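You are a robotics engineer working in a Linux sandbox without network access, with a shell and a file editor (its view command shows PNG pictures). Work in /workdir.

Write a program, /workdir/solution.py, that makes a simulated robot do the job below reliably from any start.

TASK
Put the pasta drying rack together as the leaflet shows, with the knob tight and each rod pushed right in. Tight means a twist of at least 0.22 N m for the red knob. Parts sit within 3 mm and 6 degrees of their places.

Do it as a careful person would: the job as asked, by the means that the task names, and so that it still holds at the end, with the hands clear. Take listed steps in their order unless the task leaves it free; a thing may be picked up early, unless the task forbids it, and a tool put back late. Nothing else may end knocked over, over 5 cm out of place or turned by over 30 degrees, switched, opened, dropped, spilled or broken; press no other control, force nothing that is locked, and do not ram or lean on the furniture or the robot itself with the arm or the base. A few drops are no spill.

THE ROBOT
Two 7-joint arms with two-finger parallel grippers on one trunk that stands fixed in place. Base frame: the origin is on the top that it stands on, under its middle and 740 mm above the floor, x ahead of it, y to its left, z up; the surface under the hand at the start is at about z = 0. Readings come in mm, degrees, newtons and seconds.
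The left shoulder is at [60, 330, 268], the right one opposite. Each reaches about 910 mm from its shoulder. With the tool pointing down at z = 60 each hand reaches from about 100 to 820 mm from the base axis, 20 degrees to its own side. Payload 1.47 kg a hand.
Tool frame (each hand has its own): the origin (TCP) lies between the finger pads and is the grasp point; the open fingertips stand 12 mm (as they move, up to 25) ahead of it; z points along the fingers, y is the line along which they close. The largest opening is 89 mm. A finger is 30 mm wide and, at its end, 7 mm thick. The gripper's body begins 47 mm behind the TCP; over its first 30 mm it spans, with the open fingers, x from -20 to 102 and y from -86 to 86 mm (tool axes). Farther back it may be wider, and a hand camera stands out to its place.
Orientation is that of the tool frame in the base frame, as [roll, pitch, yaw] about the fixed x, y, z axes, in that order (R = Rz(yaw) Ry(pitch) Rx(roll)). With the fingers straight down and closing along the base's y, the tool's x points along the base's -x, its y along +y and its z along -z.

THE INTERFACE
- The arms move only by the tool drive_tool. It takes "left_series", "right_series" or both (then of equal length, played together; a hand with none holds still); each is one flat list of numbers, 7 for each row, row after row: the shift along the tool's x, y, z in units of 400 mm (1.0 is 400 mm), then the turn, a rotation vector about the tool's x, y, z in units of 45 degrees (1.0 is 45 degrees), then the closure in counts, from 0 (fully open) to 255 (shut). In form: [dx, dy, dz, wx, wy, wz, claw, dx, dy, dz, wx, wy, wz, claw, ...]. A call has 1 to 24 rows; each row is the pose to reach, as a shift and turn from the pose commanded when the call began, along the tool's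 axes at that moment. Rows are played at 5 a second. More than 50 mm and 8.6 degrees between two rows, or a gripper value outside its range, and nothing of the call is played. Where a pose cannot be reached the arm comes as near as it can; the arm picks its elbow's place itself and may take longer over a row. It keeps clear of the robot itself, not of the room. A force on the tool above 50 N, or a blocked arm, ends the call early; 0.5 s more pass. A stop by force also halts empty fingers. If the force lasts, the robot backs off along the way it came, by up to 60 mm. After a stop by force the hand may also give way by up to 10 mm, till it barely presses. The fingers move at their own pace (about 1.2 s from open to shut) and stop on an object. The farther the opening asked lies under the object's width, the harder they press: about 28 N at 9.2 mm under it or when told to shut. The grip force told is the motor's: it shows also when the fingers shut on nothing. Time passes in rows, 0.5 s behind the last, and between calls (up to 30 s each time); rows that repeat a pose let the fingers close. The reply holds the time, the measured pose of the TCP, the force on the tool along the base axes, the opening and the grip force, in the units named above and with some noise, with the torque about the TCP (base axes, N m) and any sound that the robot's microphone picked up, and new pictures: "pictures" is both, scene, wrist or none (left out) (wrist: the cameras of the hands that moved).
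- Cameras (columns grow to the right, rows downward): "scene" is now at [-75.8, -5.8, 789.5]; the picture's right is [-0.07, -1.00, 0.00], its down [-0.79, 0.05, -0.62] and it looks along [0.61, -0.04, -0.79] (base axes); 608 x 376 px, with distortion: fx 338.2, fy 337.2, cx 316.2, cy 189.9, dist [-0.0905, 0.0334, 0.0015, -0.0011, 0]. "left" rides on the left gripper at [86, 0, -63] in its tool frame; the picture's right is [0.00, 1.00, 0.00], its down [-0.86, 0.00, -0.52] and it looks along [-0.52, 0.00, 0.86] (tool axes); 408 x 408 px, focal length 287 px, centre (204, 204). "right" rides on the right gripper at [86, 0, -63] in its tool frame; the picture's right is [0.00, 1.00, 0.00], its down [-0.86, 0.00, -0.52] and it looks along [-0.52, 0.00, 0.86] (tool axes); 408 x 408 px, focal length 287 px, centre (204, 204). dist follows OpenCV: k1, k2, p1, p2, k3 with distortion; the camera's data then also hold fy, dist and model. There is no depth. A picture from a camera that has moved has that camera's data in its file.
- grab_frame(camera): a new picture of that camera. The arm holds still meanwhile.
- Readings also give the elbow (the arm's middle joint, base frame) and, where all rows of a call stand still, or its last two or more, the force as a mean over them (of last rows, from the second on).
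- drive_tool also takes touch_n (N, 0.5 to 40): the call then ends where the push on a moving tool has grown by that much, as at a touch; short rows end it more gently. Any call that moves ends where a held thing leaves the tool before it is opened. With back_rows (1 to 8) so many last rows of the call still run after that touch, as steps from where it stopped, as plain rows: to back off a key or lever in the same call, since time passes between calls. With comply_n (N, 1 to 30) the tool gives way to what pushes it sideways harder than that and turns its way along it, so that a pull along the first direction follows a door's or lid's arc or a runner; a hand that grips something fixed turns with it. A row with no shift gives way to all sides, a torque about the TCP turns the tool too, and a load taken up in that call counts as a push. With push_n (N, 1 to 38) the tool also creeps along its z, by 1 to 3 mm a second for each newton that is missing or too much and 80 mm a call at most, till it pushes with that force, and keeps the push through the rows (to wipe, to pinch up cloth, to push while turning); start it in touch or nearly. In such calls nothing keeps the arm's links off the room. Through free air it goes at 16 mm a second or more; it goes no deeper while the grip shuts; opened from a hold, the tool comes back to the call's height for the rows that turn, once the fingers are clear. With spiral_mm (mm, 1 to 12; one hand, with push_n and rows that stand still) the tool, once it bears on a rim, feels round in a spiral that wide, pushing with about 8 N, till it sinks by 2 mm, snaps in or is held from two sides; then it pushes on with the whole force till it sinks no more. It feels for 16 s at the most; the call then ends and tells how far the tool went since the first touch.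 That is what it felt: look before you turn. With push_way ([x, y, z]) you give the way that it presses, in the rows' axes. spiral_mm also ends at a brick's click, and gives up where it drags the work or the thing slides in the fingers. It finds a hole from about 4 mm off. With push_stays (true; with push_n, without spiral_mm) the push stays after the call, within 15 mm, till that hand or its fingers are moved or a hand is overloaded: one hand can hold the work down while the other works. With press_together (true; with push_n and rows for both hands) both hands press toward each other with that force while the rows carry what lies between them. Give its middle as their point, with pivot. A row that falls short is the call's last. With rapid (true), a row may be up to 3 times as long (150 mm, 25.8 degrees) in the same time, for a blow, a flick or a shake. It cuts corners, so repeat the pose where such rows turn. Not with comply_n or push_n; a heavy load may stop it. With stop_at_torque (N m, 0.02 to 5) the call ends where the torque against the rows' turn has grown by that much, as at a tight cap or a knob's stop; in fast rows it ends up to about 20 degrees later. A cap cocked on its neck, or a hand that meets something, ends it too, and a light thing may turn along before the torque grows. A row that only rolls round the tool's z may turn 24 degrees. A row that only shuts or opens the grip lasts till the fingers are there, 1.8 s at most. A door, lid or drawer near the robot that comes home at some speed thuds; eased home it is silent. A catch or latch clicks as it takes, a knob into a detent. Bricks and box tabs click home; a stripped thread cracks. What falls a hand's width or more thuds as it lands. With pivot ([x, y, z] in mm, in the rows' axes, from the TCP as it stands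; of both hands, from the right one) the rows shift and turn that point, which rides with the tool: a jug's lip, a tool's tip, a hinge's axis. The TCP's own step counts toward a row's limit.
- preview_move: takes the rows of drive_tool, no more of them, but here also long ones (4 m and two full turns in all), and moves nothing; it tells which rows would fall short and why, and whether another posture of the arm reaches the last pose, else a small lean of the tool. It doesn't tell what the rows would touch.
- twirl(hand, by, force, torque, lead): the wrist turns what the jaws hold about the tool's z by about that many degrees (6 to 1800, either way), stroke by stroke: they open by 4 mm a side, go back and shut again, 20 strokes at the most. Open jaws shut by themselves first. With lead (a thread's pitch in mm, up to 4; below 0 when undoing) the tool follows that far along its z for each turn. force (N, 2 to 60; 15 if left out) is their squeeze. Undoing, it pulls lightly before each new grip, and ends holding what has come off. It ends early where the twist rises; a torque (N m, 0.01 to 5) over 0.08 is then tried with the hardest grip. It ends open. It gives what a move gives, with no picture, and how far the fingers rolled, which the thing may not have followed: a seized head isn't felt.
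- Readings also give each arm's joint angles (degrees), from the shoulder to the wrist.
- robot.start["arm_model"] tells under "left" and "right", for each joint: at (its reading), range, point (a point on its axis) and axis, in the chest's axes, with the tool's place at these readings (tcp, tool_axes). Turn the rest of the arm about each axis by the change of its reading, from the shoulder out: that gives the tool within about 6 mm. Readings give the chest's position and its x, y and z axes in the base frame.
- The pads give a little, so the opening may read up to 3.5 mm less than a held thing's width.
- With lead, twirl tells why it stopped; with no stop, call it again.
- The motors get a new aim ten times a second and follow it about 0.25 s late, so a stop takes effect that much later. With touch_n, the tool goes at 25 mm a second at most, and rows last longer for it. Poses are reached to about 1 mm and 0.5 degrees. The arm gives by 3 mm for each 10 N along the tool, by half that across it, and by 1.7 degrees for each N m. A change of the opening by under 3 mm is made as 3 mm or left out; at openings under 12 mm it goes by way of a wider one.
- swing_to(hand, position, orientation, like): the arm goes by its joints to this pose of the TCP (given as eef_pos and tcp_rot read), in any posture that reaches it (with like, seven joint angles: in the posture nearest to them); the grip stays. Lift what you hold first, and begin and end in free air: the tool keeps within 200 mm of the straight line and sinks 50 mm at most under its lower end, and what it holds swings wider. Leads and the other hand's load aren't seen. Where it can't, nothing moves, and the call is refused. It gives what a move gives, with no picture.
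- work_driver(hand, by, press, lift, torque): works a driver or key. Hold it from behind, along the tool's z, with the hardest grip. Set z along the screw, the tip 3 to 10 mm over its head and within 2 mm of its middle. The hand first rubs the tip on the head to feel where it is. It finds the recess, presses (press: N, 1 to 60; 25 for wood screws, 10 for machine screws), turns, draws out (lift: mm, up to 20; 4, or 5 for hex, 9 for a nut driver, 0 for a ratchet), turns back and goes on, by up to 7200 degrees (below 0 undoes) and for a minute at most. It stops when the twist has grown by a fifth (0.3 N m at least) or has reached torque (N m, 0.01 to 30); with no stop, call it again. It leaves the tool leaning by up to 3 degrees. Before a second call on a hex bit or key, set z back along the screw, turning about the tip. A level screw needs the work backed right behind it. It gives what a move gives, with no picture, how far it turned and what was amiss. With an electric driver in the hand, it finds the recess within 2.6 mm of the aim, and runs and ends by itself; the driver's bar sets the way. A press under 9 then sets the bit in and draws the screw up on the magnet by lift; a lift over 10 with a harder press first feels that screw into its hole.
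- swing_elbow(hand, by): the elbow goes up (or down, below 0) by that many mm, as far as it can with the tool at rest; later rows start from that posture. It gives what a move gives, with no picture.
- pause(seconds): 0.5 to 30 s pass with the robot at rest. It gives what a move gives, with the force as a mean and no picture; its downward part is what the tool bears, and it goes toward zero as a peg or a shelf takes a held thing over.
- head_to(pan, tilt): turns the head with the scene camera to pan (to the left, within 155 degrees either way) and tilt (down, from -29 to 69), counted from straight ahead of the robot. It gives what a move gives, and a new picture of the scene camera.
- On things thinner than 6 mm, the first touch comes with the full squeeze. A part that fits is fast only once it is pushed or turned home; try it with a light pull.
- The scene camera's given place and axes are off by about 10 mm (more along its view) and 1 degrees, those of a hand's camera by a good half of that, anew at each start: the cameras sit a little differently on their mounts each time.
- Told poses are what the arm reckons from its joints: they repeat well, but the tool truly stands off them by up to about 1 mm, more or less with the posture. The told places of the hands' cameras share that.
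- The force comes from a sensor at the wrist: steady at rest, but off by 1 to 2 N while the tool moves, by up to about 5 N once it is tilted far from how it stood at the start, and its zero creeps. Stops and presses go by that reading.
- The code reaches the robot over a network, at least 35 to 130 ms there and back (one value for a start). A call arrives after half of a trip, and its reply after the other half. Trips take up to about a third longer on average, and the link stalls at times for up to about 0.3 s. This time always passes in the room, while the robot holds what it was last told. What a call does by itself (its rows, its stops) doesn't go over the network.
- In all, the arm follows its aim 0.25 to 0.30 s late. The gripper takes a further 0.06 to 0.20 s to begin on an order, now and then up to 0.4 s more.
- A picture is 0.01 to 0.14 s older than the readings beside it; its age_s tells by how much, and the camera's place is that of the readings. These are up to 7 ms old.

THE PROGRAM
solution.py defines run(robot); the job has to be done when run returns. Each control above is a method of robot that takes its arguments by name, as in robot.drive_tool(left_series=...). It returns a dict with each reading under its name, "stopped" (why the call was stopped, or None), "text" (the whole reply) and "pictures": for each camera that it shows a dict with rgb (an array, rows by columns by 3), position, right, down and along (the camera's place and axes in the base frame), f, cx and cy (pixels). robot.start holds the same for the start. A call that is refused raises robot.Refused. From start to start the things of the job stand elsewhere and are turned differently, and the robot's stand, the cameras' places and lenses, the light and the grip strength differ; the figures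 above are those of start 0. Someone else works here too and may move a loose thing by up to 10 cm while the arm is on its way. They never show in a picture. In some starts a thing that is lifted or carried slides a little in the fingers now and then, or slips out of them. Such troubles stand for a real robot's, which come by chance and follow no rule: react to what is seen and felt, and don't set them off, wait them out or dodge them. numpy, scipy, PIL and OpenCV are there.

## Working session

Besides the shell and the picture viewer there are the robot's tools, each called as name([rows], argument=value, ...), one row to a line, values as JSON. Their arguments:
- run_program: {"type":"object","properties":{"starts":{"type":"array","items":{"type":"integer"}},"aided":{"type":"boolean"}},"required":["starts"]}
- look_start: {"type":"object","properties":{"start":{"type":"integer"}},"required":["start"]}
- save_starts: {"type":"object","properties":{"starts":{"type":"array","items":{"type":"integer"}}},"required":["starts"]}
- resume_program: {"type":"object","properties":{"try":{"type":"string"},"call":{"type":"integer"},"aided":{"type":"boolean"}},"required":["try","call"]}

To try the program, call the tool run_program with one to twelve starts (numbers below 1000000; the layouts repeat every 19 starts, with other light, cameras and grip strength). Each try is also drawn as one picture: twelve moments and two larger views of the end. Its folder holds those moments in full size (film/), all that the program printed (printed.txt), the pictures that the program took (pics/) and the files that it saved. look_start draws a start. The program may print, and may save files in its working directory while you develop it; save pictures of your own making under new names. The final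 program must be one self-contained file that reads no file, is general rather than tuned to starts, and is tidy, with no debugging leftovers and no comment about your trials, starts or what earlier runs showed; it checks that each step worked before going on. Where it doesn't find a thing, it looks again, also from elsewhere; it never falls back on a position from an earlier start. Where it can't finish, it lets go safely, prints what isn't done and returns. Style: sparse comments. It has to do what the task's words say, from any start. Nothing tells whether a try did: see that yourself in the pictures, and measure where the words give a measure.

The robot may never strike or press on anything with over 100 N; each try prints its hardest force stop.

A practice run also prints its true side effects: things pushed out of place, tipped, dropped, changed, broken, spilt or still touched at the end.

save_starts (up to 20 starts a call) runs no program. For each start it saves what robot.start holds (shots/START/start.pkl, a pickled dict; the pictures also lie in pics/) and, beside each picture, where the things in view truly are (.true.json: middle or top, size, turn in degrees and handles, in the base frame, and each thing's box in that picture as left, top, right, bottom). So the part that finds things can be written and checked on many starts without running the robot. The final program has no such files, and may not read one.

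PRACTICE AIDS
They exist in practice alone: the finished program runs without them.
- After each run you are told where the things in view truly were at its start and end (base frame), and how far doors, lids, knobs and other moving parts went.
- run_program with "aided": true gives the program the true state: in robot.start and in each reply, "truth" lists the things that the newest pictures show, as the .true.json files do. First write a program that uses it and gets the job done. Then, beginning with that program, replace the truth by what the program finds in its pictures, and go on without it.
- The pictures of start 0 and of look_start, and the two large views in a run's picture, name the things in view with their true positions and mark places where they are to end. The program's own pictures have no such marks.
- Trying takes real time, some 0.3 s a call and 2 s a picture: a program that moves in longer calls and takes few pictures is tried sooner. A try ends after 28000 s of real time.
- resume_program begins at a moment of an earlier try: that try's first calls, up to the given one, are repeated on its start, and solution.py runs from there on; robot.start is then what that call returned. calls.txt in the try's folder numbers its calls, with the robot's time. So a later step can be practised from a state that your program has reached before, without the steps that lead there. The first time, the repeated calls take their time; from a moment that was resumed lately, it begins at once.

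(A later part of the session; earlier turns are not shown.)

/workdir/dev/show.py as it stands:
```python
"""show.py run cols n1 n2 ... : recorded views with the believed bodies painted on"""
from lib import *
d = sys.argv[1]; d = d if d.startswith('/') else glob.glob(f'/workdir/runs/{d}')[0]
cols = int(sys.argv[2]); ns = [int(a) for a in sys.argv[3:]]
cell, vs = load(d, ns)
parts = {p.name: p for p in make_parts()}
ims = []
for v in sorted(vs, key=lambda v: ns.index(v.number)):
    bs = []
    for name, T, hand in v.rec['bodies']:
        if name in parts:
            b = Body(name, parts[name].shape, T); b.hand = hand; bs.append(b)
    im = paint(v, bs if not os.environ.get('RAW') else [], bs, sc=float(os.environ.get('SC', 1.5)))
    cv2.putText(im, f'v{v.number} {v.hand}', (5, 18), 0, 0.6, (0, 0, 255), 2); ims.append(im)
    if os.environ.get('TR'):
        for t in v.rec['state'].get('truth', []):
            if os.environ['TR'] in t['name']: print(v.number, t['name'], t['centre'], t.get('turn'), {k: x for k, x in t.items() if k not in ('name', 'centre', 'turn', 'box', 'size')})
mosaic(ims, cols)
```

run_program(starts=[86,87,88,90,91,92,93,94,95,96,108])

```text
start 86: the program ran to its end; ended at 1482 s after 729 calls; force stops 0; side effects: none; picture: runs/049_start86/film.png
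truly, at the start (base frame, mm): notched foot middle [484.0, 89.0, 12.0], turned -170.0 degrees; arched foot middle [388.0, -280.0, 22.0], turned 90.0 degrees; rack post middle [464.0, -261.0, 35.0], turned -180.0 degrees; pale hub middle [539.0, -422.0, 29.0], turned 75.0 degrees; drying rod middle [643.0, 337.0, 27.0], turned 1.0 degrees; drying rod middle [605.0, 336.0, 27.0], turned 1.0 degrees; drying rod middle [567.0, 335.0, 27.0], turned 1.0 degrees; drying rod middle [529.0, 335.0, 27.0], turned 1.0 degrees; red collar middle [557.0, -93.0, 18.0], turned -153.0 degrees; dark hub middle [553.0, -275.0, 29.0], turned 90.0 degrees; drying rod middle [491.0, 334.0, 27.0], turned 1.0 degrees; drying rod middle [453.0, 333.0, 27.0], turned 1.0 degrees; drying rod middle [415.0, 333.0, 27.0], turned 1.0 degrees; drying rod middle [377.0, 332.0, 27.0], turned 1.0 degrees; brass washer middle [638.0, -320.0, 19.0], turned 90.0 degrees; red knob middle [638.0, -230.0, 26.0], turned 90.0 degrees
truly, at the end (base frame, mm): notched foot middle [477.0, 44.0, 12.0], turned 145.0 degrees; arched foot middle [477.0, 44.0, 12.0], turned -125.0 degrees; rack post middle [477.0, 44.0, 135.0], turned 145.0 degrees; pale hub middle [477.0, 44.0, 180.0], turned 56.0 degrees; drying rod middle [526.0, 119.0, 172.0], turned -35.0 degrees; drying rod middle [429.0, -32.0, 172.0], turned -25.0 degrees; drying rod middle [402.0, 92.0, 172.0], turned -114.0 degrees; drying rod middle [553.0, -5.0, 171.0], turned -125.0 degrees; dark hub middle [477.0, 44.0, 234.0], turned 145.0 degrees; drying rod middle [460.0, 132.0, 225.0], turned 3.0 degrees; drying rod middle [494.0, -44.0, 225.0], turned 13.0 degrees; drying rod middle [389.0, 27.0, 225.0], turned -71.0 degrees; drying rod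 middle [565.0, 61.0, 226.0], turned -87.0 degrees; brass washer middle [477.0, 44.0, 254.0], turned 87.0 degrees; red knob middle [477.0, 44.0, 271.0], turned 3.0 degrees; rod board middle [509.0, 374.0, 14.0], turned 91.0 degrees
The rack is together, with the knob tight and all eight rods pushed in.

start 87: the program ran to its end; ended at 1677 s after 841 calls; force stops 0; side effects: none; picture: runs/049_start87/film.png
truly, at the start (base frame, mm): notched foot middle [450.0, 103.0, 12.0], turned -153.0 degrees; arched foot middle [388.0, -180.0, 22.0], turned 90.0 degrees; rack post middle [464.0, -161.0, 35.0], turned -180.0 degrees; pale hub middle [552.0, -340.0, 28.0], turned 108.0 degrees; drying rod middle [630.0, 416.0, 27.0], turned -1.0 degrees; drying rod middle [592.0, 417.0, 27.0], turned -1.0 degrees; drying rod middle [554.0, 417.0, 27.0], turned -1.0 degrees; drying rod middle [516.0, 417.0, 27.0], turned -1.0 degrees; red collar middle [574.0, -21.0, 18.0], turned 1.0 degrees; dark hub middle [553.0, -175.0, 29.0], turned 90.0 degrees; drying rod middle [478.0, 418.0, 27.0], turned -1.0 degrees; drying rod middle [440.0, 418.0, 27.0], turned -1.0 degrees; drying rod middle [402.0, 418.0, 27.0], turned -1.0 degrees; drying rod middle [364.0, 419.0, 27.0], turned -1.0 degrees; brass washer middle [638.0, -220.0, 19.0], turned 90.0 degrees; red knob middle [638.0, -130.0, 26.0], turned 90.0 degrees
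truly, at the end (base frame, mm): notched foot middle [472.0, 136.0, 12.0], turned -137.0 degrees; arched foot middle [472.0, 136.0, 12.0], turned -47.0 degrees; rack post middle [472.0, 136.0, 135.0], turned 132.0 degrees; pale hub middle [472.0, 136.0, 180.0], turned 43.0 degrees; drying rod middle [534.0, 71.0, 172.0], turned -138.0 degrees; drying rod middle [410.0, 201.0, 172.0], turned -128.0 degrees; drying rod middle [538.0, 197.0, 172.0], turned -49.0 degrees; drying rod middle [407.0, 74.0, 172.0], turned -38.0 degrees; dark hub middle [472.0, 136.0, 234.0], turned -47.0 degrees; drying rod middle [561.0, 132.0, 225.0], turned -101.0 degrees; drying rod middle [382.0, 139.0, 225.0], turned 86.0 degrees; drying rod middle [476.0, 226.0, 225.0], turned -175.0 degrees; drying rod middle [469.0, 46.0, 226.0], turned 0.0 degrees; brass washer middle [472.0, 136.0, 254.0], turned 101.0 degrees; red knob middle [472.0, 136.0, 271.0], turned 20.0 degrees; rod board middle [497.0, 458.0, 14.0], turned 89.0 degrees
The rack is together, with the knob tight and all eight rods pushed in.

start 88: the program ran to its end; ended at 1416 s after 744 calls; force stops 0; side effects: none; picture: runs/049_start88/film.png
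truly, at the start (base frame, mm): notched foot middle [434.0, 12.0, 12.0], turned -146.0 degrees; arched foot middle [388.0, -280.0, 22.0], turned 90.0 degrees; rack post middle [464.0, -261.0, 35.0], turned -180.0 degrees; pale hub middle [601.0, -441.0, 28.0], turned 165.0 degrees; drying rod middle [641.0, 286.0, 27.0], turned -5.0 degrees; drying rod middle [604.0, 289.0, 27.0], turned -5.0 degrees; drying rod middle [566.0, 293.0, 27.0], turned -5.0 degrees; drying rod middle [528.0, 296.0, 27.0], turned -5.0 degrees; red collar middle [687.0, -413.0, 15.0], turned 85.0 degrees; dark hub middle [553.0, -275.0, 29.0], turned 90.0 degrees; drying rod middle [490.0, 300.0, 27.0], turned -5.0 degrees; drying rod middle [452.0, 304.0, 27.0], turned -5.0 degrees; drying rod middle [414.0, 307.0, 27.0], turned -5.0 degrees; drying rod middle [377.0, 311.0, 27.0], turned -5.0 degrees; brass washer middle [638.0, -320.0, 19.0], turned 90.0 degrees; red knob middle [632.0, -203.0, 26.0], turned -166.0 degrees
truly, at the end (base frame, mm): notched foot middle [478.0, 31.0, 12.0], turned -137.0 degrees; arched foot middle [478.0, 31.0, 12.0], turned 134.0 degrees; rack post middle [478.0, 31.0, 135.0], turned 132.0 degrees; pale hub middle [478.0, 32.0, 180.0], turned 133.0 degrees; drying rod middle [542.0, 94.0, 172.0], turned -48.0 degrees; drying rod middle [413.0, -31.0, 172.0], turned -37.0 degrees; drying rod middle [415.0, 96.0, 172.0], turned -128.0 degrees; drying rod middle [540.0, -33.0, 172.0], turned -136.0 degrees; dark hub middle [477.0, 32.0, 234.0], turned 133.0 degrees; drying rod middle [482.0, 121.0, 225.0], turned -175.0 degrees; drying rod middle [474.0, -58.0, 225.0], turned 0.0 degrees; drying rod middle [388.0, 35.0, 225.0], turned -84.0 degrees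; drying rod middle [567.0, 27.0, 226.0], turned -100.0 degrees; brass washer middle [477.0, 31.0, 254.0], turned 135.0 degrees; red knob middle [478.0, 31.0, 271.0], turned 139.0 degrees; rod board middle [510.0, 338.0, 14.0], turned 84.0 degrees
The rack is together, with the knob tight and all eight rods pushed in.

start 90: the program ran to its end; ended at 1420 s after 720 calls; force stops 0; side effects: none; picture: runs/049_start90/film.png
truly, at the start (base frame, mm): notched foot middle [493.0, -77.0, 12.0], turned -161.0 degrees; arched foot middle [388.0, -380.0, 22.0], turned 90.0 degrees; rack post middle [464.0, -361.0, 35.0], turned -180.0 degrees; pale hub middle [553.0, -534.0, 29.0], turned 81.0 degrees; drying rod middle [649.0, 173.0, 27.0], turned -2.0 degrees; drying rod middle [611.0, 174.0, 27.0], turned -2.0 degrees; drying rod middle [573.0, 176.0, 27.0], turned -2.0 degrees; drying rod middle [535.0, 177.0, 27.0], turned -2.0 degrees; red collar middle [430.0, -192.0, 18.0], turned -101.0 degrees; dark hub middle [553.0, -375.0, 29.0], turned 90.0 degrees; drying rod middle [497.0, 178.0, 27.0], turned -2.0 degrees; drying rod middle [459.0, 180.0, 27.0], turned -2.0 degrees; drying rod middle [421.0, 181.0, 27.0], turned -2.0 degrees; drying rod middle [383.0, 183.0, 27.0], turned -2.0 degrees; brass washer middle [638.0, -420.0, 19.0], turned 90.0 degrees; red knob middle [645.0, -357.0, 26.0], turned -159.0 degrees
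truly, at the end (base frame, mm): notched foot middle [457.0, -68.0, 12.0], turned -139.0 degrees; arched foot middle [457.0, -68.0, 12.0], turned -49.0 degrees; rack post middle [457.0, -68.0, 135.0], turned 130.0 degrees; pale hub middle [457.0, -68.0, 180.0], turned 131.0 degrees; drying rod middle [397.0, -1.0, 172.0], turned -130.0 degrees; drying rod middle [517.0, -135.0, 172.0], turned -139.0 degrees; drying rod middle [390.0, -128.0, 172.0], turned -40.0 degrees; drying rod middle [524.0, -9.0, 172.0], turned -50.0 degrees; dark hub middle [457.0, -68.0, 234.0], turned 131.0 degrees; drying rod middle [464.0, 21.0, 225.0], turned -6.0 degrees; drying rod middle [450.0, -157.0, 225.0], turned -3.0 degrees; drying rod middle [368.0, -62.0, 225.0], turned -92.0 degrees; drying rod middle [547.0, -75.0, 226.0], turned -95.0 degrees; brass washer middle [457.0, -68.0, 254.0], turned 42.0 degrees; red knob middle [457.0, -68.0, 271.0], turned 168.0 degrees
The rack is together, with the knob tight and all eight rods pushed in.

start 91: the program ran to its end; ended at 1543 s after 760 calls; force stops 0; side effects: none; picture: runs/049_start91/film.png
truly, at the start (base frame, mm): notched foot middle [595.0, -10.0, 12.0], turned -2.0 degrees; arched foot middle [390.0, -386.0, 22.0], turned 91.0 degrees; rack post middle [465.0, -367.0, 35.0], turned -179.0 degrees; pale hub middle [569.0, -519.0, 29.0], turned -25.0 degrees; drying rod middle [646.0, 222.0, 27.0], turned 3.0 degrees; drying rod middle [608.0, 220.0, 27.0], turned 3.0 degrees; drying rod middle [570.0, 218.0, 27.0], turned 3.0 degrees; drying rod middle [532.0, 216.0, 27.0], turned 3.0 degrees; red collar middle [661.0, -274.0, 18.0], turned -23.0 degrees; dark hub middle [555.0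, -379.0, 29.0], turned 91.0 degrees; drying rod middle [494.0, 214.0, 27.0], turned 3.0 degrees; drying rod middle [457.0, 212.0, 27.0], turned 3.0 degrees; drying rod middle [419.0, 210.0, 27.0], turned 3.0 degrees; drying rod middle [381.0, 208.0, 27.0], turned 3.0 degrees; brass washer middle [640.0, -423.0, 19.0], turned 91.0 degrees; red knob middle [639.0, -333.0, 26.0], turned 91.0 degrees
truly, at the end (base frame, mm): notched foot middle [480.0, -40.0, 12.0], turned 47.0 degrees; arched foot middle [480.0, -40.0, 12.0], turned 137.0 degrees; rack post middle [479.0, -40.0, 135.0], turned 137.0 degrees; pale hub middle [479.0, -40.0, 180.0], turned -41.0 degrees; drying rod middle [539.0, 27.0, 172.0], turned -50.0 degrees; drying rod middle [420.0, -108.0, 172.0], turned -39.0 degrees; drying rod middle [412.0, 19.0, 172.0], turned -129.0 degrees; drying rod middle [547.0, -99.0, 172.0], turned -131.0 degrees; dark hub middle [479.0, -41.0, 234.0], turned 137.0 degrees; drying rod middle [477.0, 49.0, 225.0], turned -176.0 degrees; drying rod middle [483.0, -130.0, 226.0], turned 4.0 degrees; drying rod middle [390.0, -44.0, 225.0], turned -86.0 degrees; drying rod middle [569.0, -38.0, 225.0], turned -96.0 degrees; brass washer middle [480.0, -41.0, 254.0], turned 49.0 degrees; red knob middle [479.0, -40.0, 271.0], turned 148.0 degrees; rod board middle [510.0, 255.0, 14.0], turned 93.0 degrees
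The rack is together, with the knob tight and all eight rods pushed in.

start 92: the program ran to its end; ended at 1467 s after 733 calls; force stops 0; side effects: none; picture: runs/049_start92/film.png
truly, at the start (base frame, mm): notched foot middle [515.0, 71.0, 12.0], turned 37.0 degrees; arched foot middle [338.0, -230.0, 22.0], turned 90.0 degrees; rack post middle [414.0, -211.0, 35.0], turned -180.0 degrees; pale hub middle [530.0, -379.0, 29.0], turned -17.0 degrees; drying rod middle [604.0, 352.0, 27.0], turned -1.0 degrees; drying rod middle [566.0, 353.0, 27.0], turned -1.0 degrees; drying rod middle [528.0, 353.0, 27.0], turned -1.0 degrees; drying rod middle [490.0, 354.0, 27.0], turned -1.0 degrees; red collar middle [605.0, -124.0, 18.0], turned 90.0 degrees; dark hub middle [503.0, -225.0, 29.0], turned 90.0 degrees; drying rod middle [452.0, 354.0, 27.0], turned -1.0 degrees; drying rod middle [414.0, 355.0, 27.0], turned -1.0 degrees; drying rod middle [376.0, 355.0, 27.0], turned -1.0 degrees; drying rod middle [338.0, 356.0, 27.0], turned -1.0 degrees; brass washer middle [588.0, -270.0, 19.0], turned 90.0 degrees; red knob middle [618.0, -180.0, 26.0], turned 86.0 degrees
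truly, at the end (base frame, mm): notched foot middle [475.0, 82.0, 12.0], turned 43.0 degrees; arched foot middle [475.0, 82.0, 12.0], turned -46.0 degrees; rack post middle [475.0, 82.0, 135.0], turned 133.0 degrees; pale hub middle [475.0, 82.0, 180.0], turned 45.0 degrees; drying rod middle [411.0, 145.0, 172.0], turned -126.0 degrees; drying rod middle [539.0, 19.0, 171.0], turned -136.0 degrees; drying rod middle [412.0, 19.0, 172.0], turned -37.0 degrees; drying rod middle [539.0, 145.0, 172.0], turned -54.0 degrees; red collar middle [475.0, 82.0, 207.0], turned 135.0 degrees; dark hub middle [475.0, 82.0, 234.0], turned 134.0 degrees; drying rod middle [475.0, 172.0, 225.0], turned -8.0 degrees; drying rod middle [475.0, -7.0, 225.0], turned 2.0 degrees; drying rod middle [386.0, 84.0, 225.0], turned -83.0 degrees; drying rod middle [565.0, 81.0, 226.0], turned 97.0 degrees; brass washer middle [475.0, 83.0, 254.0], turned 163.0 degrees; red knob middle [475.0, 82.0, 271.0], turned -12.0 degrees
The rack is together, with the knob tight and all eight rods pushed in.

start 93: the program ran to its end; ended at 1566 s after 805 calls; force stops 0; side effects: none; picture: runs/049_start93/film.png
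truly, at the start (base frame, mm): notched foot middle [523.0, -30.0, 12.0], turned 10.0 degrees; arched foot middle [388.0, -330.0, 22.0], turned 90.0 degrees; rack post middle [464.0, -311.0, 35.0], turned -180.0 degrees; pale hub middle [553.0, -435.0, 29.0], turned 90.0 degrees; drying rod middle [660.0, 270.0, 27.0], turned 2.0 degrees; drying rod middle [622.0, 269.0, 27.0], turned 2.0 degrees; drying rod middle [584.0, 267.0, 27.0], turned 2.0 degrees; drying rod middle [546.0, 266.0, 27.0], turned 2.0 degrees; red collar middle [663.0, -147.0, 18.0], turned -104.0 degrees; dark hub middle [553.0, -325.0, 29.0], turned 90.0 degrees; drying rod middle [508.0, 265.0, 27.0], turned 2.0 degrees; drying rod middle [470.0, 263.0, 27.0], turned 2.0 degrees; drying rod middle [432.0, 262.0, 27.0], turned 2.0 degrees; drying rod middle [394.0, 261.0, 27.0], turned 2.0 degrees; brass washer middle [638.0, -370.0, 19.0], turned 90.0 degrees; red knob middle [655.0, -274.0, 26.0], turned 102.0 degrees
truly, at the end (base frame, mm): notched foot middle [476.0, 10.0, 12.0], turned -133.0 degrees; arched foot middle [476.0, 10.0, 12.0], turned -42.0 degrees; rack post middle [476.0, 10.0, 135.0], turned 136.0 degrees; pale hub middle [476.0, 10.0, 180.0], turned 138.0 degrees; drying rod middle [534.0, 78.0, 172.0], turned -43.0 degrees; drying rod middle [416.0, -57.0, 172.0], turned -39.0 degrees; drying rod middle [409.0, 70.0, 172.0], turned -130.0 degrees; drying rod middle [544.0, -48.0, 172.0], turned -131.0 degrees; red collar middle [476.0, 10.0, 207.0], turned -42.0 degrees; dark hub middle [476.0, 10.0, 234.0], turned 136.0 degrees; drying rod middle [475.0, 100.0, 225.0], turned -172.0 degrees; drying rod middle [478.0, -79.0, 225.0], turned 4.0 degrees; drying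 rod middle [386.0, 9.0, 225.0], turned -87.0 degrees; drying rod middle [565.0, 11.0, 225.0], turned -97.0 degrees; brass washer middle [476.0, 10.0, 254.0], turned 169.0 degrees; red knob middle [476.0, 10.0, 271.0], turned 65.0 degrees
The rack is together, with the knob tight and all eight rods pushed in.

start 94: the program ran to its end; ended at 1473 s after 706 calls; force stops 0; side effects: none; picture: runs/049_start94/film.png
truly, at the start (base frame, mm): notched foot middle [526.0, -1.0, 12.0], turned -14.0 degrees; arched foot middle [388.0, -280.0, 22.0], turned 90.0 degrees; rack post middle [464.0, -261.0, 35.0], turned -180.0 degrees; pale hub middle [553.0, -385.0, 29.0], turned 90.0 degrees; drying rod middle [627.0, 252.0, 27.0], turned 1.0 degrees; drying rod middle [589.0, 252.0, 27.0], turned 1.0 degrees; drying rod middle [551.0, 251.0, 27.0], turned 1.0 degrees; drying rod middle [513.0, 251.0, 27.0], turned 1.0 degrees; red collar middle [384.0, -126.0, 18.0], turned -29.0 degrees; dark hub middle [553.0, -275.0, 29.0], turned 90.0 degrees; drying rod middle [475.0, 250.0, 27.0], turned 1.0 degrees; drying rod middle [437.0, 250.0, 27.0], turned 1.0 degrees; drying rod middle [399.0, 249.0, 27.0], turned 1.0 degrees; drying rod middle [361.0, 249.0, 27.0], turned 1.0 degrees; brass washer middle [638.0, -320.0, 19.0], turned 90.0 degrees; red knob middle [660.0, -260.0, 26.0], turned -2.0 degrees
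truly, at the end (base frame, mm): notched foot middle [455.0, 12.0, 12.0], turned -48.0 degrees; arched foot middle [455.0, 12.0, 12.0], turned -138.0 degrees; rack post middle [455.0, 12.0, 135.0], turned 130.0 degrees; pale hub middle [455.0, 12.0, 180.0], turned 132.0 degrees; drying rod middle [522.0, 73.0, 172.0], turned -50.0 degrees; drying rod middle [388.0, -47.0, 172.0], turned -40.0 degrees; drying rod middle [396.0, 80.0, 172.0], turned -137.0 degrees; drying rod middle [516.0, -55.0, 171.0], turned -139.0 degrees; dark hub middle [455.0, 13.0, 234.0], turned 131.0 degrees; drying rod middle [462.0, 102.0, 225.0], turned -176.0 degrees; drying rod middle [450.0, -77.0, 225.0], turned -1.0 degrees; drying rod middle [366.0, 18.0, 225.0], turned -86.0 degrees; drying rod middle [545.0, 7.0, 225.0], turned -95.0 degrees; brass washer middle [455.0, 13.0, 254.0], turned 35.0 degrees; red knob middle [455.0, 12.0, 271.0], turned -9.0 degrees; rod board middle [493.0, 290.0, 14.0], turned 91.0 degrees
The rack is together, with the knob tight and all eight rods pushed in.

start 95: the program ran to its end; ended at 1486 s after 765 calls; force stops 0; side effects: none; picture: runs/049_start95/film.png
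truly, at the start (base frame, mm): notched foot middle [548.0, 57.0, 12.0], turned -29.0 degrees; arched foot middle [388.0, -280.0, 22.0], turned 90.0 degrees; rack post middle [464.0, -261.0, 35.0], turned -180.0 degrees; pale hub middle [553.0, -450.0, 26.0], turned -148.0 degrees; drying rod middle [648.0, 327.0, 27.0], turned -3.0 degrees; drying rod middle [611.0, 329.0, 27.0], turned -3.0 degrees; drying rod middle [573.0, 331.0, 27.0], turned -3.0 degrees; drying rod middle [535.0, 332.0, 27.0], turned -3.0 degrees; red collar middle [639.0, -407.0, 18.0], turned -35.0 degrees; dark hub middle [553.0, -275.0, 29.0], turned 90.0 degrees; drying rod middle [497.0, 334.0, 27.0], turned -3.0 degrees; drying rod middle [459.0, 336.0, 27.0], turned -3.0 degrees; drying rod middle [421.0, 337.0, 27.0], turned -3.0 degrees; drying rod middle [383.0, 339.0, 27.0], turned -3.0 degrees; brass washer middle [638.0, -320.0, 19.0], turned 90.0 degrees; red knob middle [644.0, -267.0, 26.0], turned 100.0 degrees
truly, at the end (base frame, mm): notched foot middle [479.0, 40.0, 12.0], turned -47.0 degrees; arched foot middle [479.0, 40.0, 12.0], turned -137.0 degrees; rack post middle [479.0, 40.0, 135.0], turned 133.0 degrees; pale hub middle [479.0, 39.0, 180.0], turned -136.0 degrees; drying rod middle [543.0, 102.0, 172.0], turned -48.0 degrees; drying rod middle [414.0, -22.0, 172.0], turned -45.0 degrees; drying rod middle [418.0, 105.0, 172.0], turned -134.0 degrees; drying rod middle [542.0, -25.0, 172.0], turned -136.0 degrees; dark hub middle [479.0, 40.0, 234.0], turned 132.0 degrees; drying rod middle [484.0, 129.0, 225.0], turned -175.0 degrees; drying rod middle [474.0, -50.0, 225.0], turned -1.0 degrees; drying rod middle [389.0, 44.0, 225.0], turned -84.0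 degrees; drying rod middle [568.0, 35.0, 226.0], turned -101.0 degrees; brass washer middle [479.0, 40.0, 254.0], turned -98.0 degrees; red knob middle [479.0, 40.0, 271.0], turned 27.0 degrees; rod board middle [517.0, 373.0, 14.0], turned 87.0 degrees
The rack is together, with the knob tight and all eight rods pushed in.

start 96: the program ran to its end; ended at 708 s after 265 calls; force stops 0; side effects: none; picture: runs/049_start96/film.png
truly, at the start (base frame, mm): notched foot middle [556.0, 123.0, 12.0], turned 179.0 degrees; arched foot middle [388.0, -280.0, 22.0], turned 90.0 degrees; rack post middle [464.0, -261.0, 35.0], turned -180.0 degrees; pale hub middle [539.0, -394.0, 29.0], turned -5.0 degrees; drying rod middle [660.0, 313.0, 27.0], turned 2.0 degrees; drying rod middle [622.0, 312.0, 27.0], turned 2.0 degrees; drying rod middle [584.0, 310.0, 27.0], turned 2.0 degrees; drying rod middle [546.0, 309.0, 27.0], turned 2.0 degrees; red collar middle [490.0, -86.0, 18.0], turned -114.0 degrees; dark hub middle [553.0, -275.0, 29.0], turned 90.0 degrees; drying rod middle [508.0, 307.0, 27.0], turned 2.0 degrees; drying rod middle [470.0, 306.0, 27.0], turned 2.0 degrees; drying rod middle [432.0, 305.0, 27.0], turned 2.0 degrees; drying rod middle [394.0, 303.0, 27.0], turned 2.0 degrees; brass washer middle [638.0, -320.0, 19.0], turned 90.0 degrees; red knob middle [659.0, -193.0, 26.0], turned 0.0 degrees
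truly, at the end (base frame, mm): notched foot middle [556.0, 123.0, 12.0], turned 179.0 degrees; arched foot middle [388.0, -280.0, 22.0], turned 90.0 degrees; rack post middle [464.0, -261.0, 35.0], turned -180.0 degrees; pale hub middle [539.0, -394.0, 29.0], turned -5.0 degrees; drying rod middle [660.0, 313.0, 27.0], turned 2.0 degrees; drying rod middle [622.0, 312.0, 27.0], turned 2.0 degrees; drying rod middle [584.0, 310.0, 27.0], turned 2.0 degrees; drying rod middle [546.0, 309.0, 27.0], turned 2.0 degrees; red collar middle [490.0, -86.0, 18.0], turned -114.0 degrees; dark hub middle [553.0, -275.0, 29.0], turned 90.0 degrees; drying rod middle [508.0, 307.0, 27.0], turned 2.0 degrees; drying rod middle [470.0, 306.0, 27.0], turned 2.0 degrees; drying rod middle [432.0, 305.0, 27.0], turned 2.0 degrees; drying rod middle [394.0, 303.0, 27.0], turned 2.0 degrees; brass washer middle [638.0, -320.0, 19.0], turned 90.0 degrees; red knob middle [659.0, -193.0, 26.0], turned 0.0 degrees
Stopped, because the dark hub was not found. Not done: placing the notched foot, fitting the arched foot, fitting the post, fitting the pale hub, fitting the collar, fitting the dark hub, fitting the washer, fitting the knob, tightening the knob, finding the bores, putting in rod 1, putting in rod 2, putting in rod 3, putting in rod 4, putting in rod 5, putting in rod 6, putting in rod 7, putting in rod 8, making sure that all rods are right in.

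start 108: the program ran to its end; ended at 1573 s after 752 calls; force stops 0; side effects: none; picture: runs/049_start108/film.png
truly, at the start (base frame, mm): notched foot middle [465.0, -29.0, 12.0], turned -112.0 degrees; arched foot middle [614.0, -348.0, 22.0], turned 135.0 degrees; rack post middle [654.0, -281.0, 35.0], turned -135.0 degrees; pale hub middle [875.0, -304.0, 29.0], turned 1.0 degrees; drying rod middle [381.0, 229.0, 27.0], turned 45.0 degrees; drying rod middle [354.0, 202.0, 27.0], turned 45.0 degrees; drying rod middle [327.0, 175.0, 27.0], turned 45.0 degrees; drying rod middle [300.0, 148.0, 27.0], turned 45.0 degrees; red collar middle [686.0, -3.0, 14.0], turned -87.0 degrees; dark hub middle [727.0, -228.0, 29.0], turned 135.0 degrees; drying rod middle [273.0, 122.0, 27.0], turned 45.0 degrees; drying rod middle [246.0, 95.0, 27.0], turned 45.0 degrees; drying rod middle [219.0, 68.0, 27.0], turned 45.0 degrees; drying rod middle [192.0, 41.0, 27.0], turned 45.0 degrees; brass washer middle [819.0, -199.0, 19.0], turned 135.0 degrees; red knob middle [755.0, -136.0, 26.0], turned 135.0 degrees
truly, at the end (base frame, mm): notched foot middle [509.0, -5.0, 12.0], turned -91.0 degrees; arched foot middle [509.0, -5.0, 12.0], turned 180.0 degrees; rack post middle [509.0, -5.0, 135.0], turned 88.0 degrees; pale hub middle [509.0, -5.0, 180.0], turned 90.0 degrees; drying rod middle [509.0, 85.0, 172.0], turned -178.0 degrees; drying rod middle [419.0, -4.0, 172.0], turned -89.0 degrees; drying rod middle [598.0, -5.0, 172.0], turned -98.0 degrees; drying rod middle [447.0, 60.0, 225.0], turned -135.0 degrees; dark hub middle [509.0, -5.0, 234.0], turned -1.0 degrees; drying rod middle [574.0, 57.0, 225.0], turned 141.0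 degrees; drying rod middle [444.0, -67.0, 226.0], turned -44.0 degrees; drying rod middle [570.0, -70.0, 225.0], turned 51.0 degrees; drying rod middle [508.0, -94.0, 172.0], turned 171.0 degrees; brass washer middle [509.0, -5.0, 254.0], turned -138.0 degrees; red knob middle [509.0, -5.0, 271.0], turned 97.0 degrees; pasta rack leaflet middle [227.0, -241.0, 133.0], turned 129.0 degrees
The rack is together, with the knob tight and all eight rods pushed in.
```

```bash
cd /workdir; for s in 86 87 88 90 91 92 93 94 95 108; do echo == $s; grep "MISHAP\|REFUSED\|find \|touched\|wide" runs/049_start$s/notes.txt | cut -c1-150; grep "final" runs/049_start$s/notes.txt | tail -1; done; sed 's/np.float64//g' runs/049_start96/notes.txt | head -32 | cut -c1-170; cd dev;  RAW=1 SC=1 OMP_NUM_THREADS=1 python3 show.py 049_start96 4 2 4 6 9 12 14 15 16 17 18 19 20
```

```text
== 86
[357 v108] REFUSED swing_to it found no way there; nothing moved
[727 v215]  final proud [1.3  0.61 1.15 1.27 1.06 0.84 0.99 1.09] askew [0.48 0.82 0.8  0.63 0.73 0.49 0.42 0.62]
== 87
[253 v64] MISHAP Failed('the dark hub is not where it should be') | stopped (right hand): the held thing left the tool; the commanded pose is now the 
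[266 v68] find dark hub at [496.65  20.02   0.  ] 0.88 [492.28  -6.46   9.81] [ 0. -0.  1.]
[605 v177] MISHAP Failed('the rod 6 is not where it should be') | stopped in row 5 (left hand): the held thing left the tool; the commanded pose is no
[616 v181] find rod 6 at [438.39 417.43   0.  ] 0.85 [446.64 429.58  28.87] [-0.19  0.98  0.02]
[840 v240]  final proud [1.14 0.81 0.67 0.61 0.85 0.39 0.58 0.84] askew [ 0.62  1.07 -0.34  0.57 -0.72  0.33 -0.7   0.41]
== 88
[458 v136] REFUSED swing_to it found no way there; nothing moved
[742 v215]  final proud [0.87 0.82 1.33 0.63 1.03 1.03 1.12 1.03] askew [ 0.35  0.03 -0.02  0.46 -0.52  0.62  0.68 -0.54]
== 90
[719 v216]  final proud [1.15 1.29 0.86 1.06 1.09 0.94 0.98 0.97] askew [ 0.54  0.26  0.28  0.2   0.62 -0.49  0.73  0.14]
== 91
[759 v223]  final proud [1.01 1.38 1.14 1.19 0.64 0.75 0.86 0.66] askew [-1.29 -0.27 -0.75  0.4  -0.72  0.64 -0.29 -0.55]
== 92
[732 v215]  final proud [0.97 1.51 0.83 0.59 0.97 1.08 0.89 0.92] askew [ 1.35  0.57  0.25 -0.64  1.3   0.63 -0.64 -0.63]
== 93
[37 v15] touched on the way True [ 0.93  0.4  15.16  0.07 -0.05 -0.1 ]
[38 v15] MISHAP Failed('the notched foot is not where it should be') | None | take < set_foot < build
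[42 v17] find notched foot at [522.35 -29.55   0.  ] 0.81 [571.82  27.43   0.22] [ 0. -0.  1.]
[113 v37] REFUSED swing_to it found no way there; nothing moved
[794 v227] REFUSED swing_to it found no way there; nothing moved
[802 v228]  final proud [1.08 1.06 1.   0.66 0.94 1.08 1.07 0.87] askew [ 0.61 -0.26 -1.14  0.47 -0.77  0.86 -0.87 -0.86]
== 94
[705 v216]  final proud [0.77 0.8  0.88 1.58 0.73 0.98 0.65 0.51] askew [ 0.38  0.29 -0.83  0.27 -0.59  0.51  0.68  0.56]
== 95
[764 v228]  final proud [0.95 0.8  1.04 1.17 0.88 0.9  0.76 1.31] askew [ 1.24 -0.67 -0.35  0.68 -0.74 -0.67  0.67 -0.69]
== 108
[194 v60] MISHAP Failed('the dark hub is not where it should be') | stopped in row 6 (right hand): the held thing left the tool; the commanded pose is
[206 v64] find dark hub at [ 616.78 -136.71    0.  ] 0.83 [ 657.07 -171.27    9.39] [-0. -0.  1.]
[216 v68] touched on the way None [-0.01  0.22  0.56 -0.24 -0.25  0.  ]
[217 v68] MISHAP Failed('the dark hub is not where it should be') | None | take < lower_on < fit_part < build
[225 v72] find dark hub at [ 658.27 -171.43    0.  ] 0.79 [ 638.6  -114.18    8.96] [0. 0. 1.]
[270 v86] REFUSED swing_to it found no way there; nothing moved
[750 v232]  final proud [0.69 0.84 1.07 0.4  0.78 0.78 0.43 0.82] askew [-0.38 -0.42 -0.63 -0.29 -0.58 -0.44 -0.73 -0.02]
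[0 v0] == 0 finding the parts t=0 real=0 cpu=1 rss=87
[1 v1] leaflet 0.89 [294.2   -2.68   0.16]
[26 v11] calibration [0.84 0.87 0.9  0.76 0.7  0.83 0.51 0.35 0.49 0.3  0.42 0.74]
[31 v13] slots [(0.38), (0.66), (0.83), (0.79), (0.77), (0.75), (0.72), (0.72), (0.72), (0.49)]
[31 v13] arched foot 0.81
[31 v13] post 0.74
[31 v13] pale hub 0.74
[31 v13] dark hub 0
[31 v13] collar 0.87
[31 v13] washer 0.77
[31 v13] knob 0.77
[33 v14] leaflet close 0.79 [16.48  8.82 -0.02  0.02 -0.02  0.31]
[33 v14] == 1 placing the notched foot t=92 real=236 cpu=49 rss=256
[37 v16] find dark hub at [ 622.97 -139.03    0.18] 0.00
[41 v18] find dark hub at [618.31 160.94   0.29] 0.00
[45 v20] find dark hub at [ 627.17 -409.      0.09] 0.00
[49 v22] find dark hub at [614.12 430.9    0.39] 0.00
[53 v24] find dark hub at [ 423.   -142.13    0.12] 0.00
[57 v26] find dark hub at [418.34 157.83   0.23] 0.00
[61 v28] find dark hub at [ 427.19 -412.1     0.02] 0.00
[65 v30] find dark hub at [414.15 427.8    0.32] 0.00
[65 v30] MISHAP Failed('the dark hub was not found') | None | find_again < find_part < recover < build
[65 v30] == 1 placing the notched foot t=179 real=396 cpu=76 rss=256
[69 v32] find dark hub at [ 622.97 -139.03    0.18] 0.00
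[73 v34] find dark hub at [618.31 160.94   0.29] 0.00
[78 v36] find dark hub at [ 627.17 -409.      0.09] 0.00
[82 v38] find dark hub at [614.12 430.9    0.39] 0.00
[86 v40] find dark hub at [ 423.   -142.13    0.12] 0.00
[90 v42] find dark hub at [418.34 157.83   0.23] 0.00
[94 v44] find dark hub at [ 427.19 -412.1     0.02] 0.00
[98 v46] find dark hub at [414.15 427.8    0.32] 0.00
[98 v46] MISHAP Failed('the dark hub was not found') | None | find_again < find_part < recover < build
```

View /tmp/s.png

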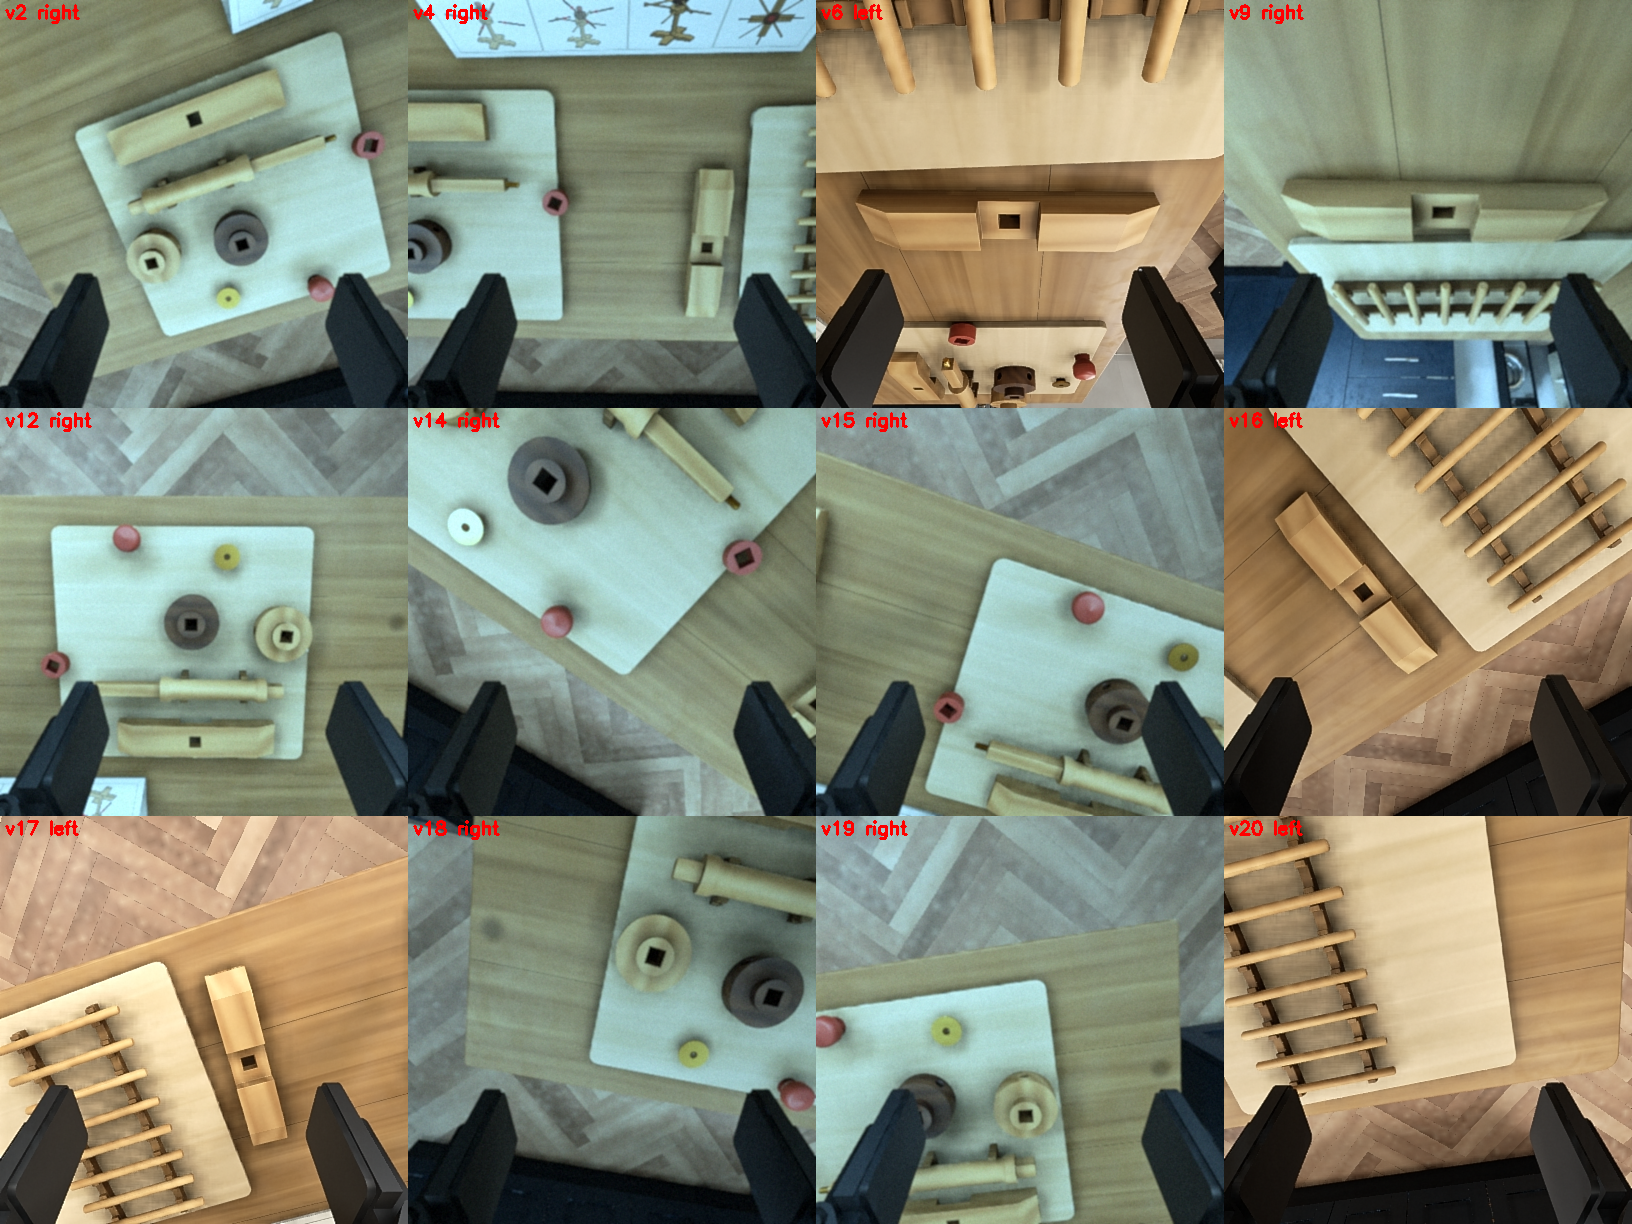

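```bash
cd /workdir; ls dev src bak | head -120; cat src/f_parts.py
```

```text
bak:
cache6
ctx10a
ctx11a
ctx11b
ctx12a
ctx13a
ctx13b
ctx5a
ctx6a
ctx7a
ctx8a
ctx9a
src_282340

dev:
armfit.py
audit.py
base.py
build.py
cache
carry.py
depth.py
dry.py
eng.py
finds.py
knobyaw.py
knobyaw2.py
knobyaw3.py
leaf.pkl
lg.py
lib.py
lint.py
m1.py
m2.py
m3.py
m4.py
m5.py
m6.py
m7.py
measure.py
mkcp.py
ov.py
rec.py
replay.py
rodtrace.py
rt2.py
sheet.py
show.py
slips.py
swivel.py
swivel2.py
t1.py
t2.py
t_bore.py
t_bore2.py
t_cal.py
t_cal2.py
t_cal3.py
t_clear.py
t_col.py
t_dbg.py
t_fall.py
t_find.py
t_grip.py
t_grip2.py
t_grip3.py
t_leaf.py
t_load.py
t_meas.py
t_ref.py
t_ref2.py
t_ref3.py
t_ref4.py
t_ref5.py
t_rods.py
t_row.py
t_str.py
t_sw.py
t_sw2.py
t_tray.py
t_ways.py
t_wide.py
t_yaw.py
x_twist.py
yawtrace.py

src:
a_geom.py
b_shapes.py
c_vision.py
d_chain.py
e_arm.py
f_parts.py
g_grasp.py
h_survey.py
i_handle.py
j_build.py
z_run.py
# ---------------------------------------------------------------- finding the parts

class Part(Body):
    """A part of the rack. Its rests are the ways it may lie: (pose on the floor, period of yaw, doubt in its lean).

    It looks the same when turned by one of its twins, or turned over by one of its flips.
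    Its aim is the base and seat that it is meant for, and how far out of that seat it can stick."""

    def __init__(self, name, shape, colour, rests, twins, grasps, flips=()):
        super().__init__(name, shape)
        self.colour, self.rests, self.twins, self.grasps = colour, rests, twins, grasps
        self.flips = [np.eye(4), *flips]
        self.slender = name == 'post' or name.startswith('rod')
        self.play = self.origin = self.held_width = self.aim = None


def resting(shape, R=np.eye(4), period=360, lean_doubt=1.0, lift=0.0):
    skin = apply(R, shape.skin)
    return shift(*-apply(R, shape.middle)[:2], lift - skin[:, 2].min()) @ R, period, lean_doubt


def spins(n):
    return [turn(EZ, 360 * k / n) for k in range(n)]


def make_parts():
    side, parts = turn(EY, 90), []
    for name in ('notched foot', 'arched foot'):
        s = foot_shape(name == 'notched foot')
        rests = [resting(s, period=180, lean_doubt=lean_doubt, lift=lift) for lean_doubt, lift in ((1, 0), (4, 4), (8, 16))]
        parts.append(Part(name, s, 'pale', rests, spins(2), foot_grasps()))
    s = post_shape()
    rests = [resting(s, side, lift=9), resting(s, side, lean_doubt=3), resting(s, side, lean_doubt=8, lift=14)]
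    parts.append(Part('post', s, 'pale', rests, spins(4), post_grasps()))
    for name, first_bore in FIRST_BORE.items():
        s = hub_shape(first_bore)
        rests = [resting(s, period=90, lean_doubt=10), resting(s, side, lean_doubt=8), resting(s, turn(EY, 180), 90, 10)]
        parts.append(Part(name, s, name[:4], rests, spins(4), hub_grasps()))
    s = collar_shape()
    rests = [resting(s, period=90, lean_doubt=3), resting(s, turn(EY, 30), lean_doubt=10),
             resting(s, turn(EY, 30) @ turn(EZ, 45), lean_doubt=10), resting(s, side, 180, 20)]
    parts.append(Part('collar', s, 'red', rests, spins(4), collar_grasps(), [shift(z=COLLAR_H) @ turn(EX, 180)]))
    s = washer_shape()
    rests = [resting(s, period=1, lift=8), resting(s, period=1, lean_doubt=8)]
    parts.append(Part('washer', s, 'pale', rests, spins(12), washer_grasps()))
    s = knob_shape()
    rests = [resting(s, period=1, lean_doubt=2), resting(s, turn(EY, 70), lean_doubt=12), resting(s, turn(EY, 180), 1, 15)]
    parts.append(Part('knob', s, 'red', rests, spins(12), knob_grasps()))
    s = rod_shape()
    rests = [resting(s, side, 180, lean_doubt, lift) for lean_doubt, lift in ((1, 12), (3, 0), (7, 8), (8, 22))]
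    parts += [Part(f'rod {k + 1}', s, 'pale', rests, spins(12), rod_grasps(), [turn(EX, 180)]) for k in range(8)]
    return parts


def colour_of(views, body, scenery):
    tints = [tint for tint in (view.tint(body, scenery) for view in views) if tint is not None]
    if not tints:
        return None
    red, yellow, light = np.median(tints, 0)
    return 'red' if red - yellow > 0.2 else 'dark' if light < -0.34 and red - yellow > -0.1 else 'pale'


def best_views(views, body, scenery, n):
    """The views that show most of the body, and largest."""
    middle = apply(body.T, body.shape.middle)
    worth = [view.edges(body, scenery)[2].sum() / np.linalg.norm(view.camera[:3, 3] - middle) for view in views]
    return [views[k] for k in np.argsort(worth)[::-1][:n] if worth[k] > 0.3 * max(worth)]


def overlaps(body, others):
    points = apply(body.T, body.shape.middle + 0.6 * (body.shape.skin[::7] - body.shape.middle))
    for other in others:
        if other is not body and not other.hand:
            local = apply(inv(other.T), points)
            inside = sum((local @ faces[:, :3].T - faces[:, 3]).max(1) < 0 for faces in other.shape.solids)
            if (inside > 0).mean() > 0.3:
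                return True
    return False


def runs_on(views, part, scenery):
    """Whether the edges go on past a slender part's ends, as those of a tray or the leaflet do."""
    if not part.slender:
        return False
    T, shown = part.T, []
    for k in (-1, 1, 0):
        part.T = T @ shift(z=k * part.shape.radius)
        share, visible = support(views, part, scenery)
        shown.append(np.array([share, share * visible]))
    return any((beyond > 0.72 * shown[2]).all() for beyond in shown[:2])


def search(part, views, ground, scenery, slack=(0.7, 0.12), keep=8, sure=0.74, least=0.6):
    """Looks for the part all over the ground. Sets its pose and returns the support, or 0 if it isn't there."""
    old, best, others = part.T, (least, None), [b for b in scenery if b is not part]
    for rest, period, lean_doubt in part.rests:
        for _, part.T in ground.scan(part.shape, rest, period, keep):
            near = best_views(views, part, others, 3)
            if overlaps(part, others) or colour_of(near, part, others) != part.colour:
                continue
            slide = 2 + lean_doubt / 4
            doubt = (slide, slide, slide, lean_doubt, lean_doubt, 3 + lean_doubt)
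            score = locate(near, part, doubt, others, [slack] * len(near), int(200 * lean_doubt))
            if score > best[0] and not overlaps(part, others) and not runs_on(near, part, others):
                best = score, part.T
            if best[0] > sure:
                break
        if best[0] > sure:
            break
    part.T = old if best[1] is None else best[1]
    return 0 if best[1] is None else best[0]
```

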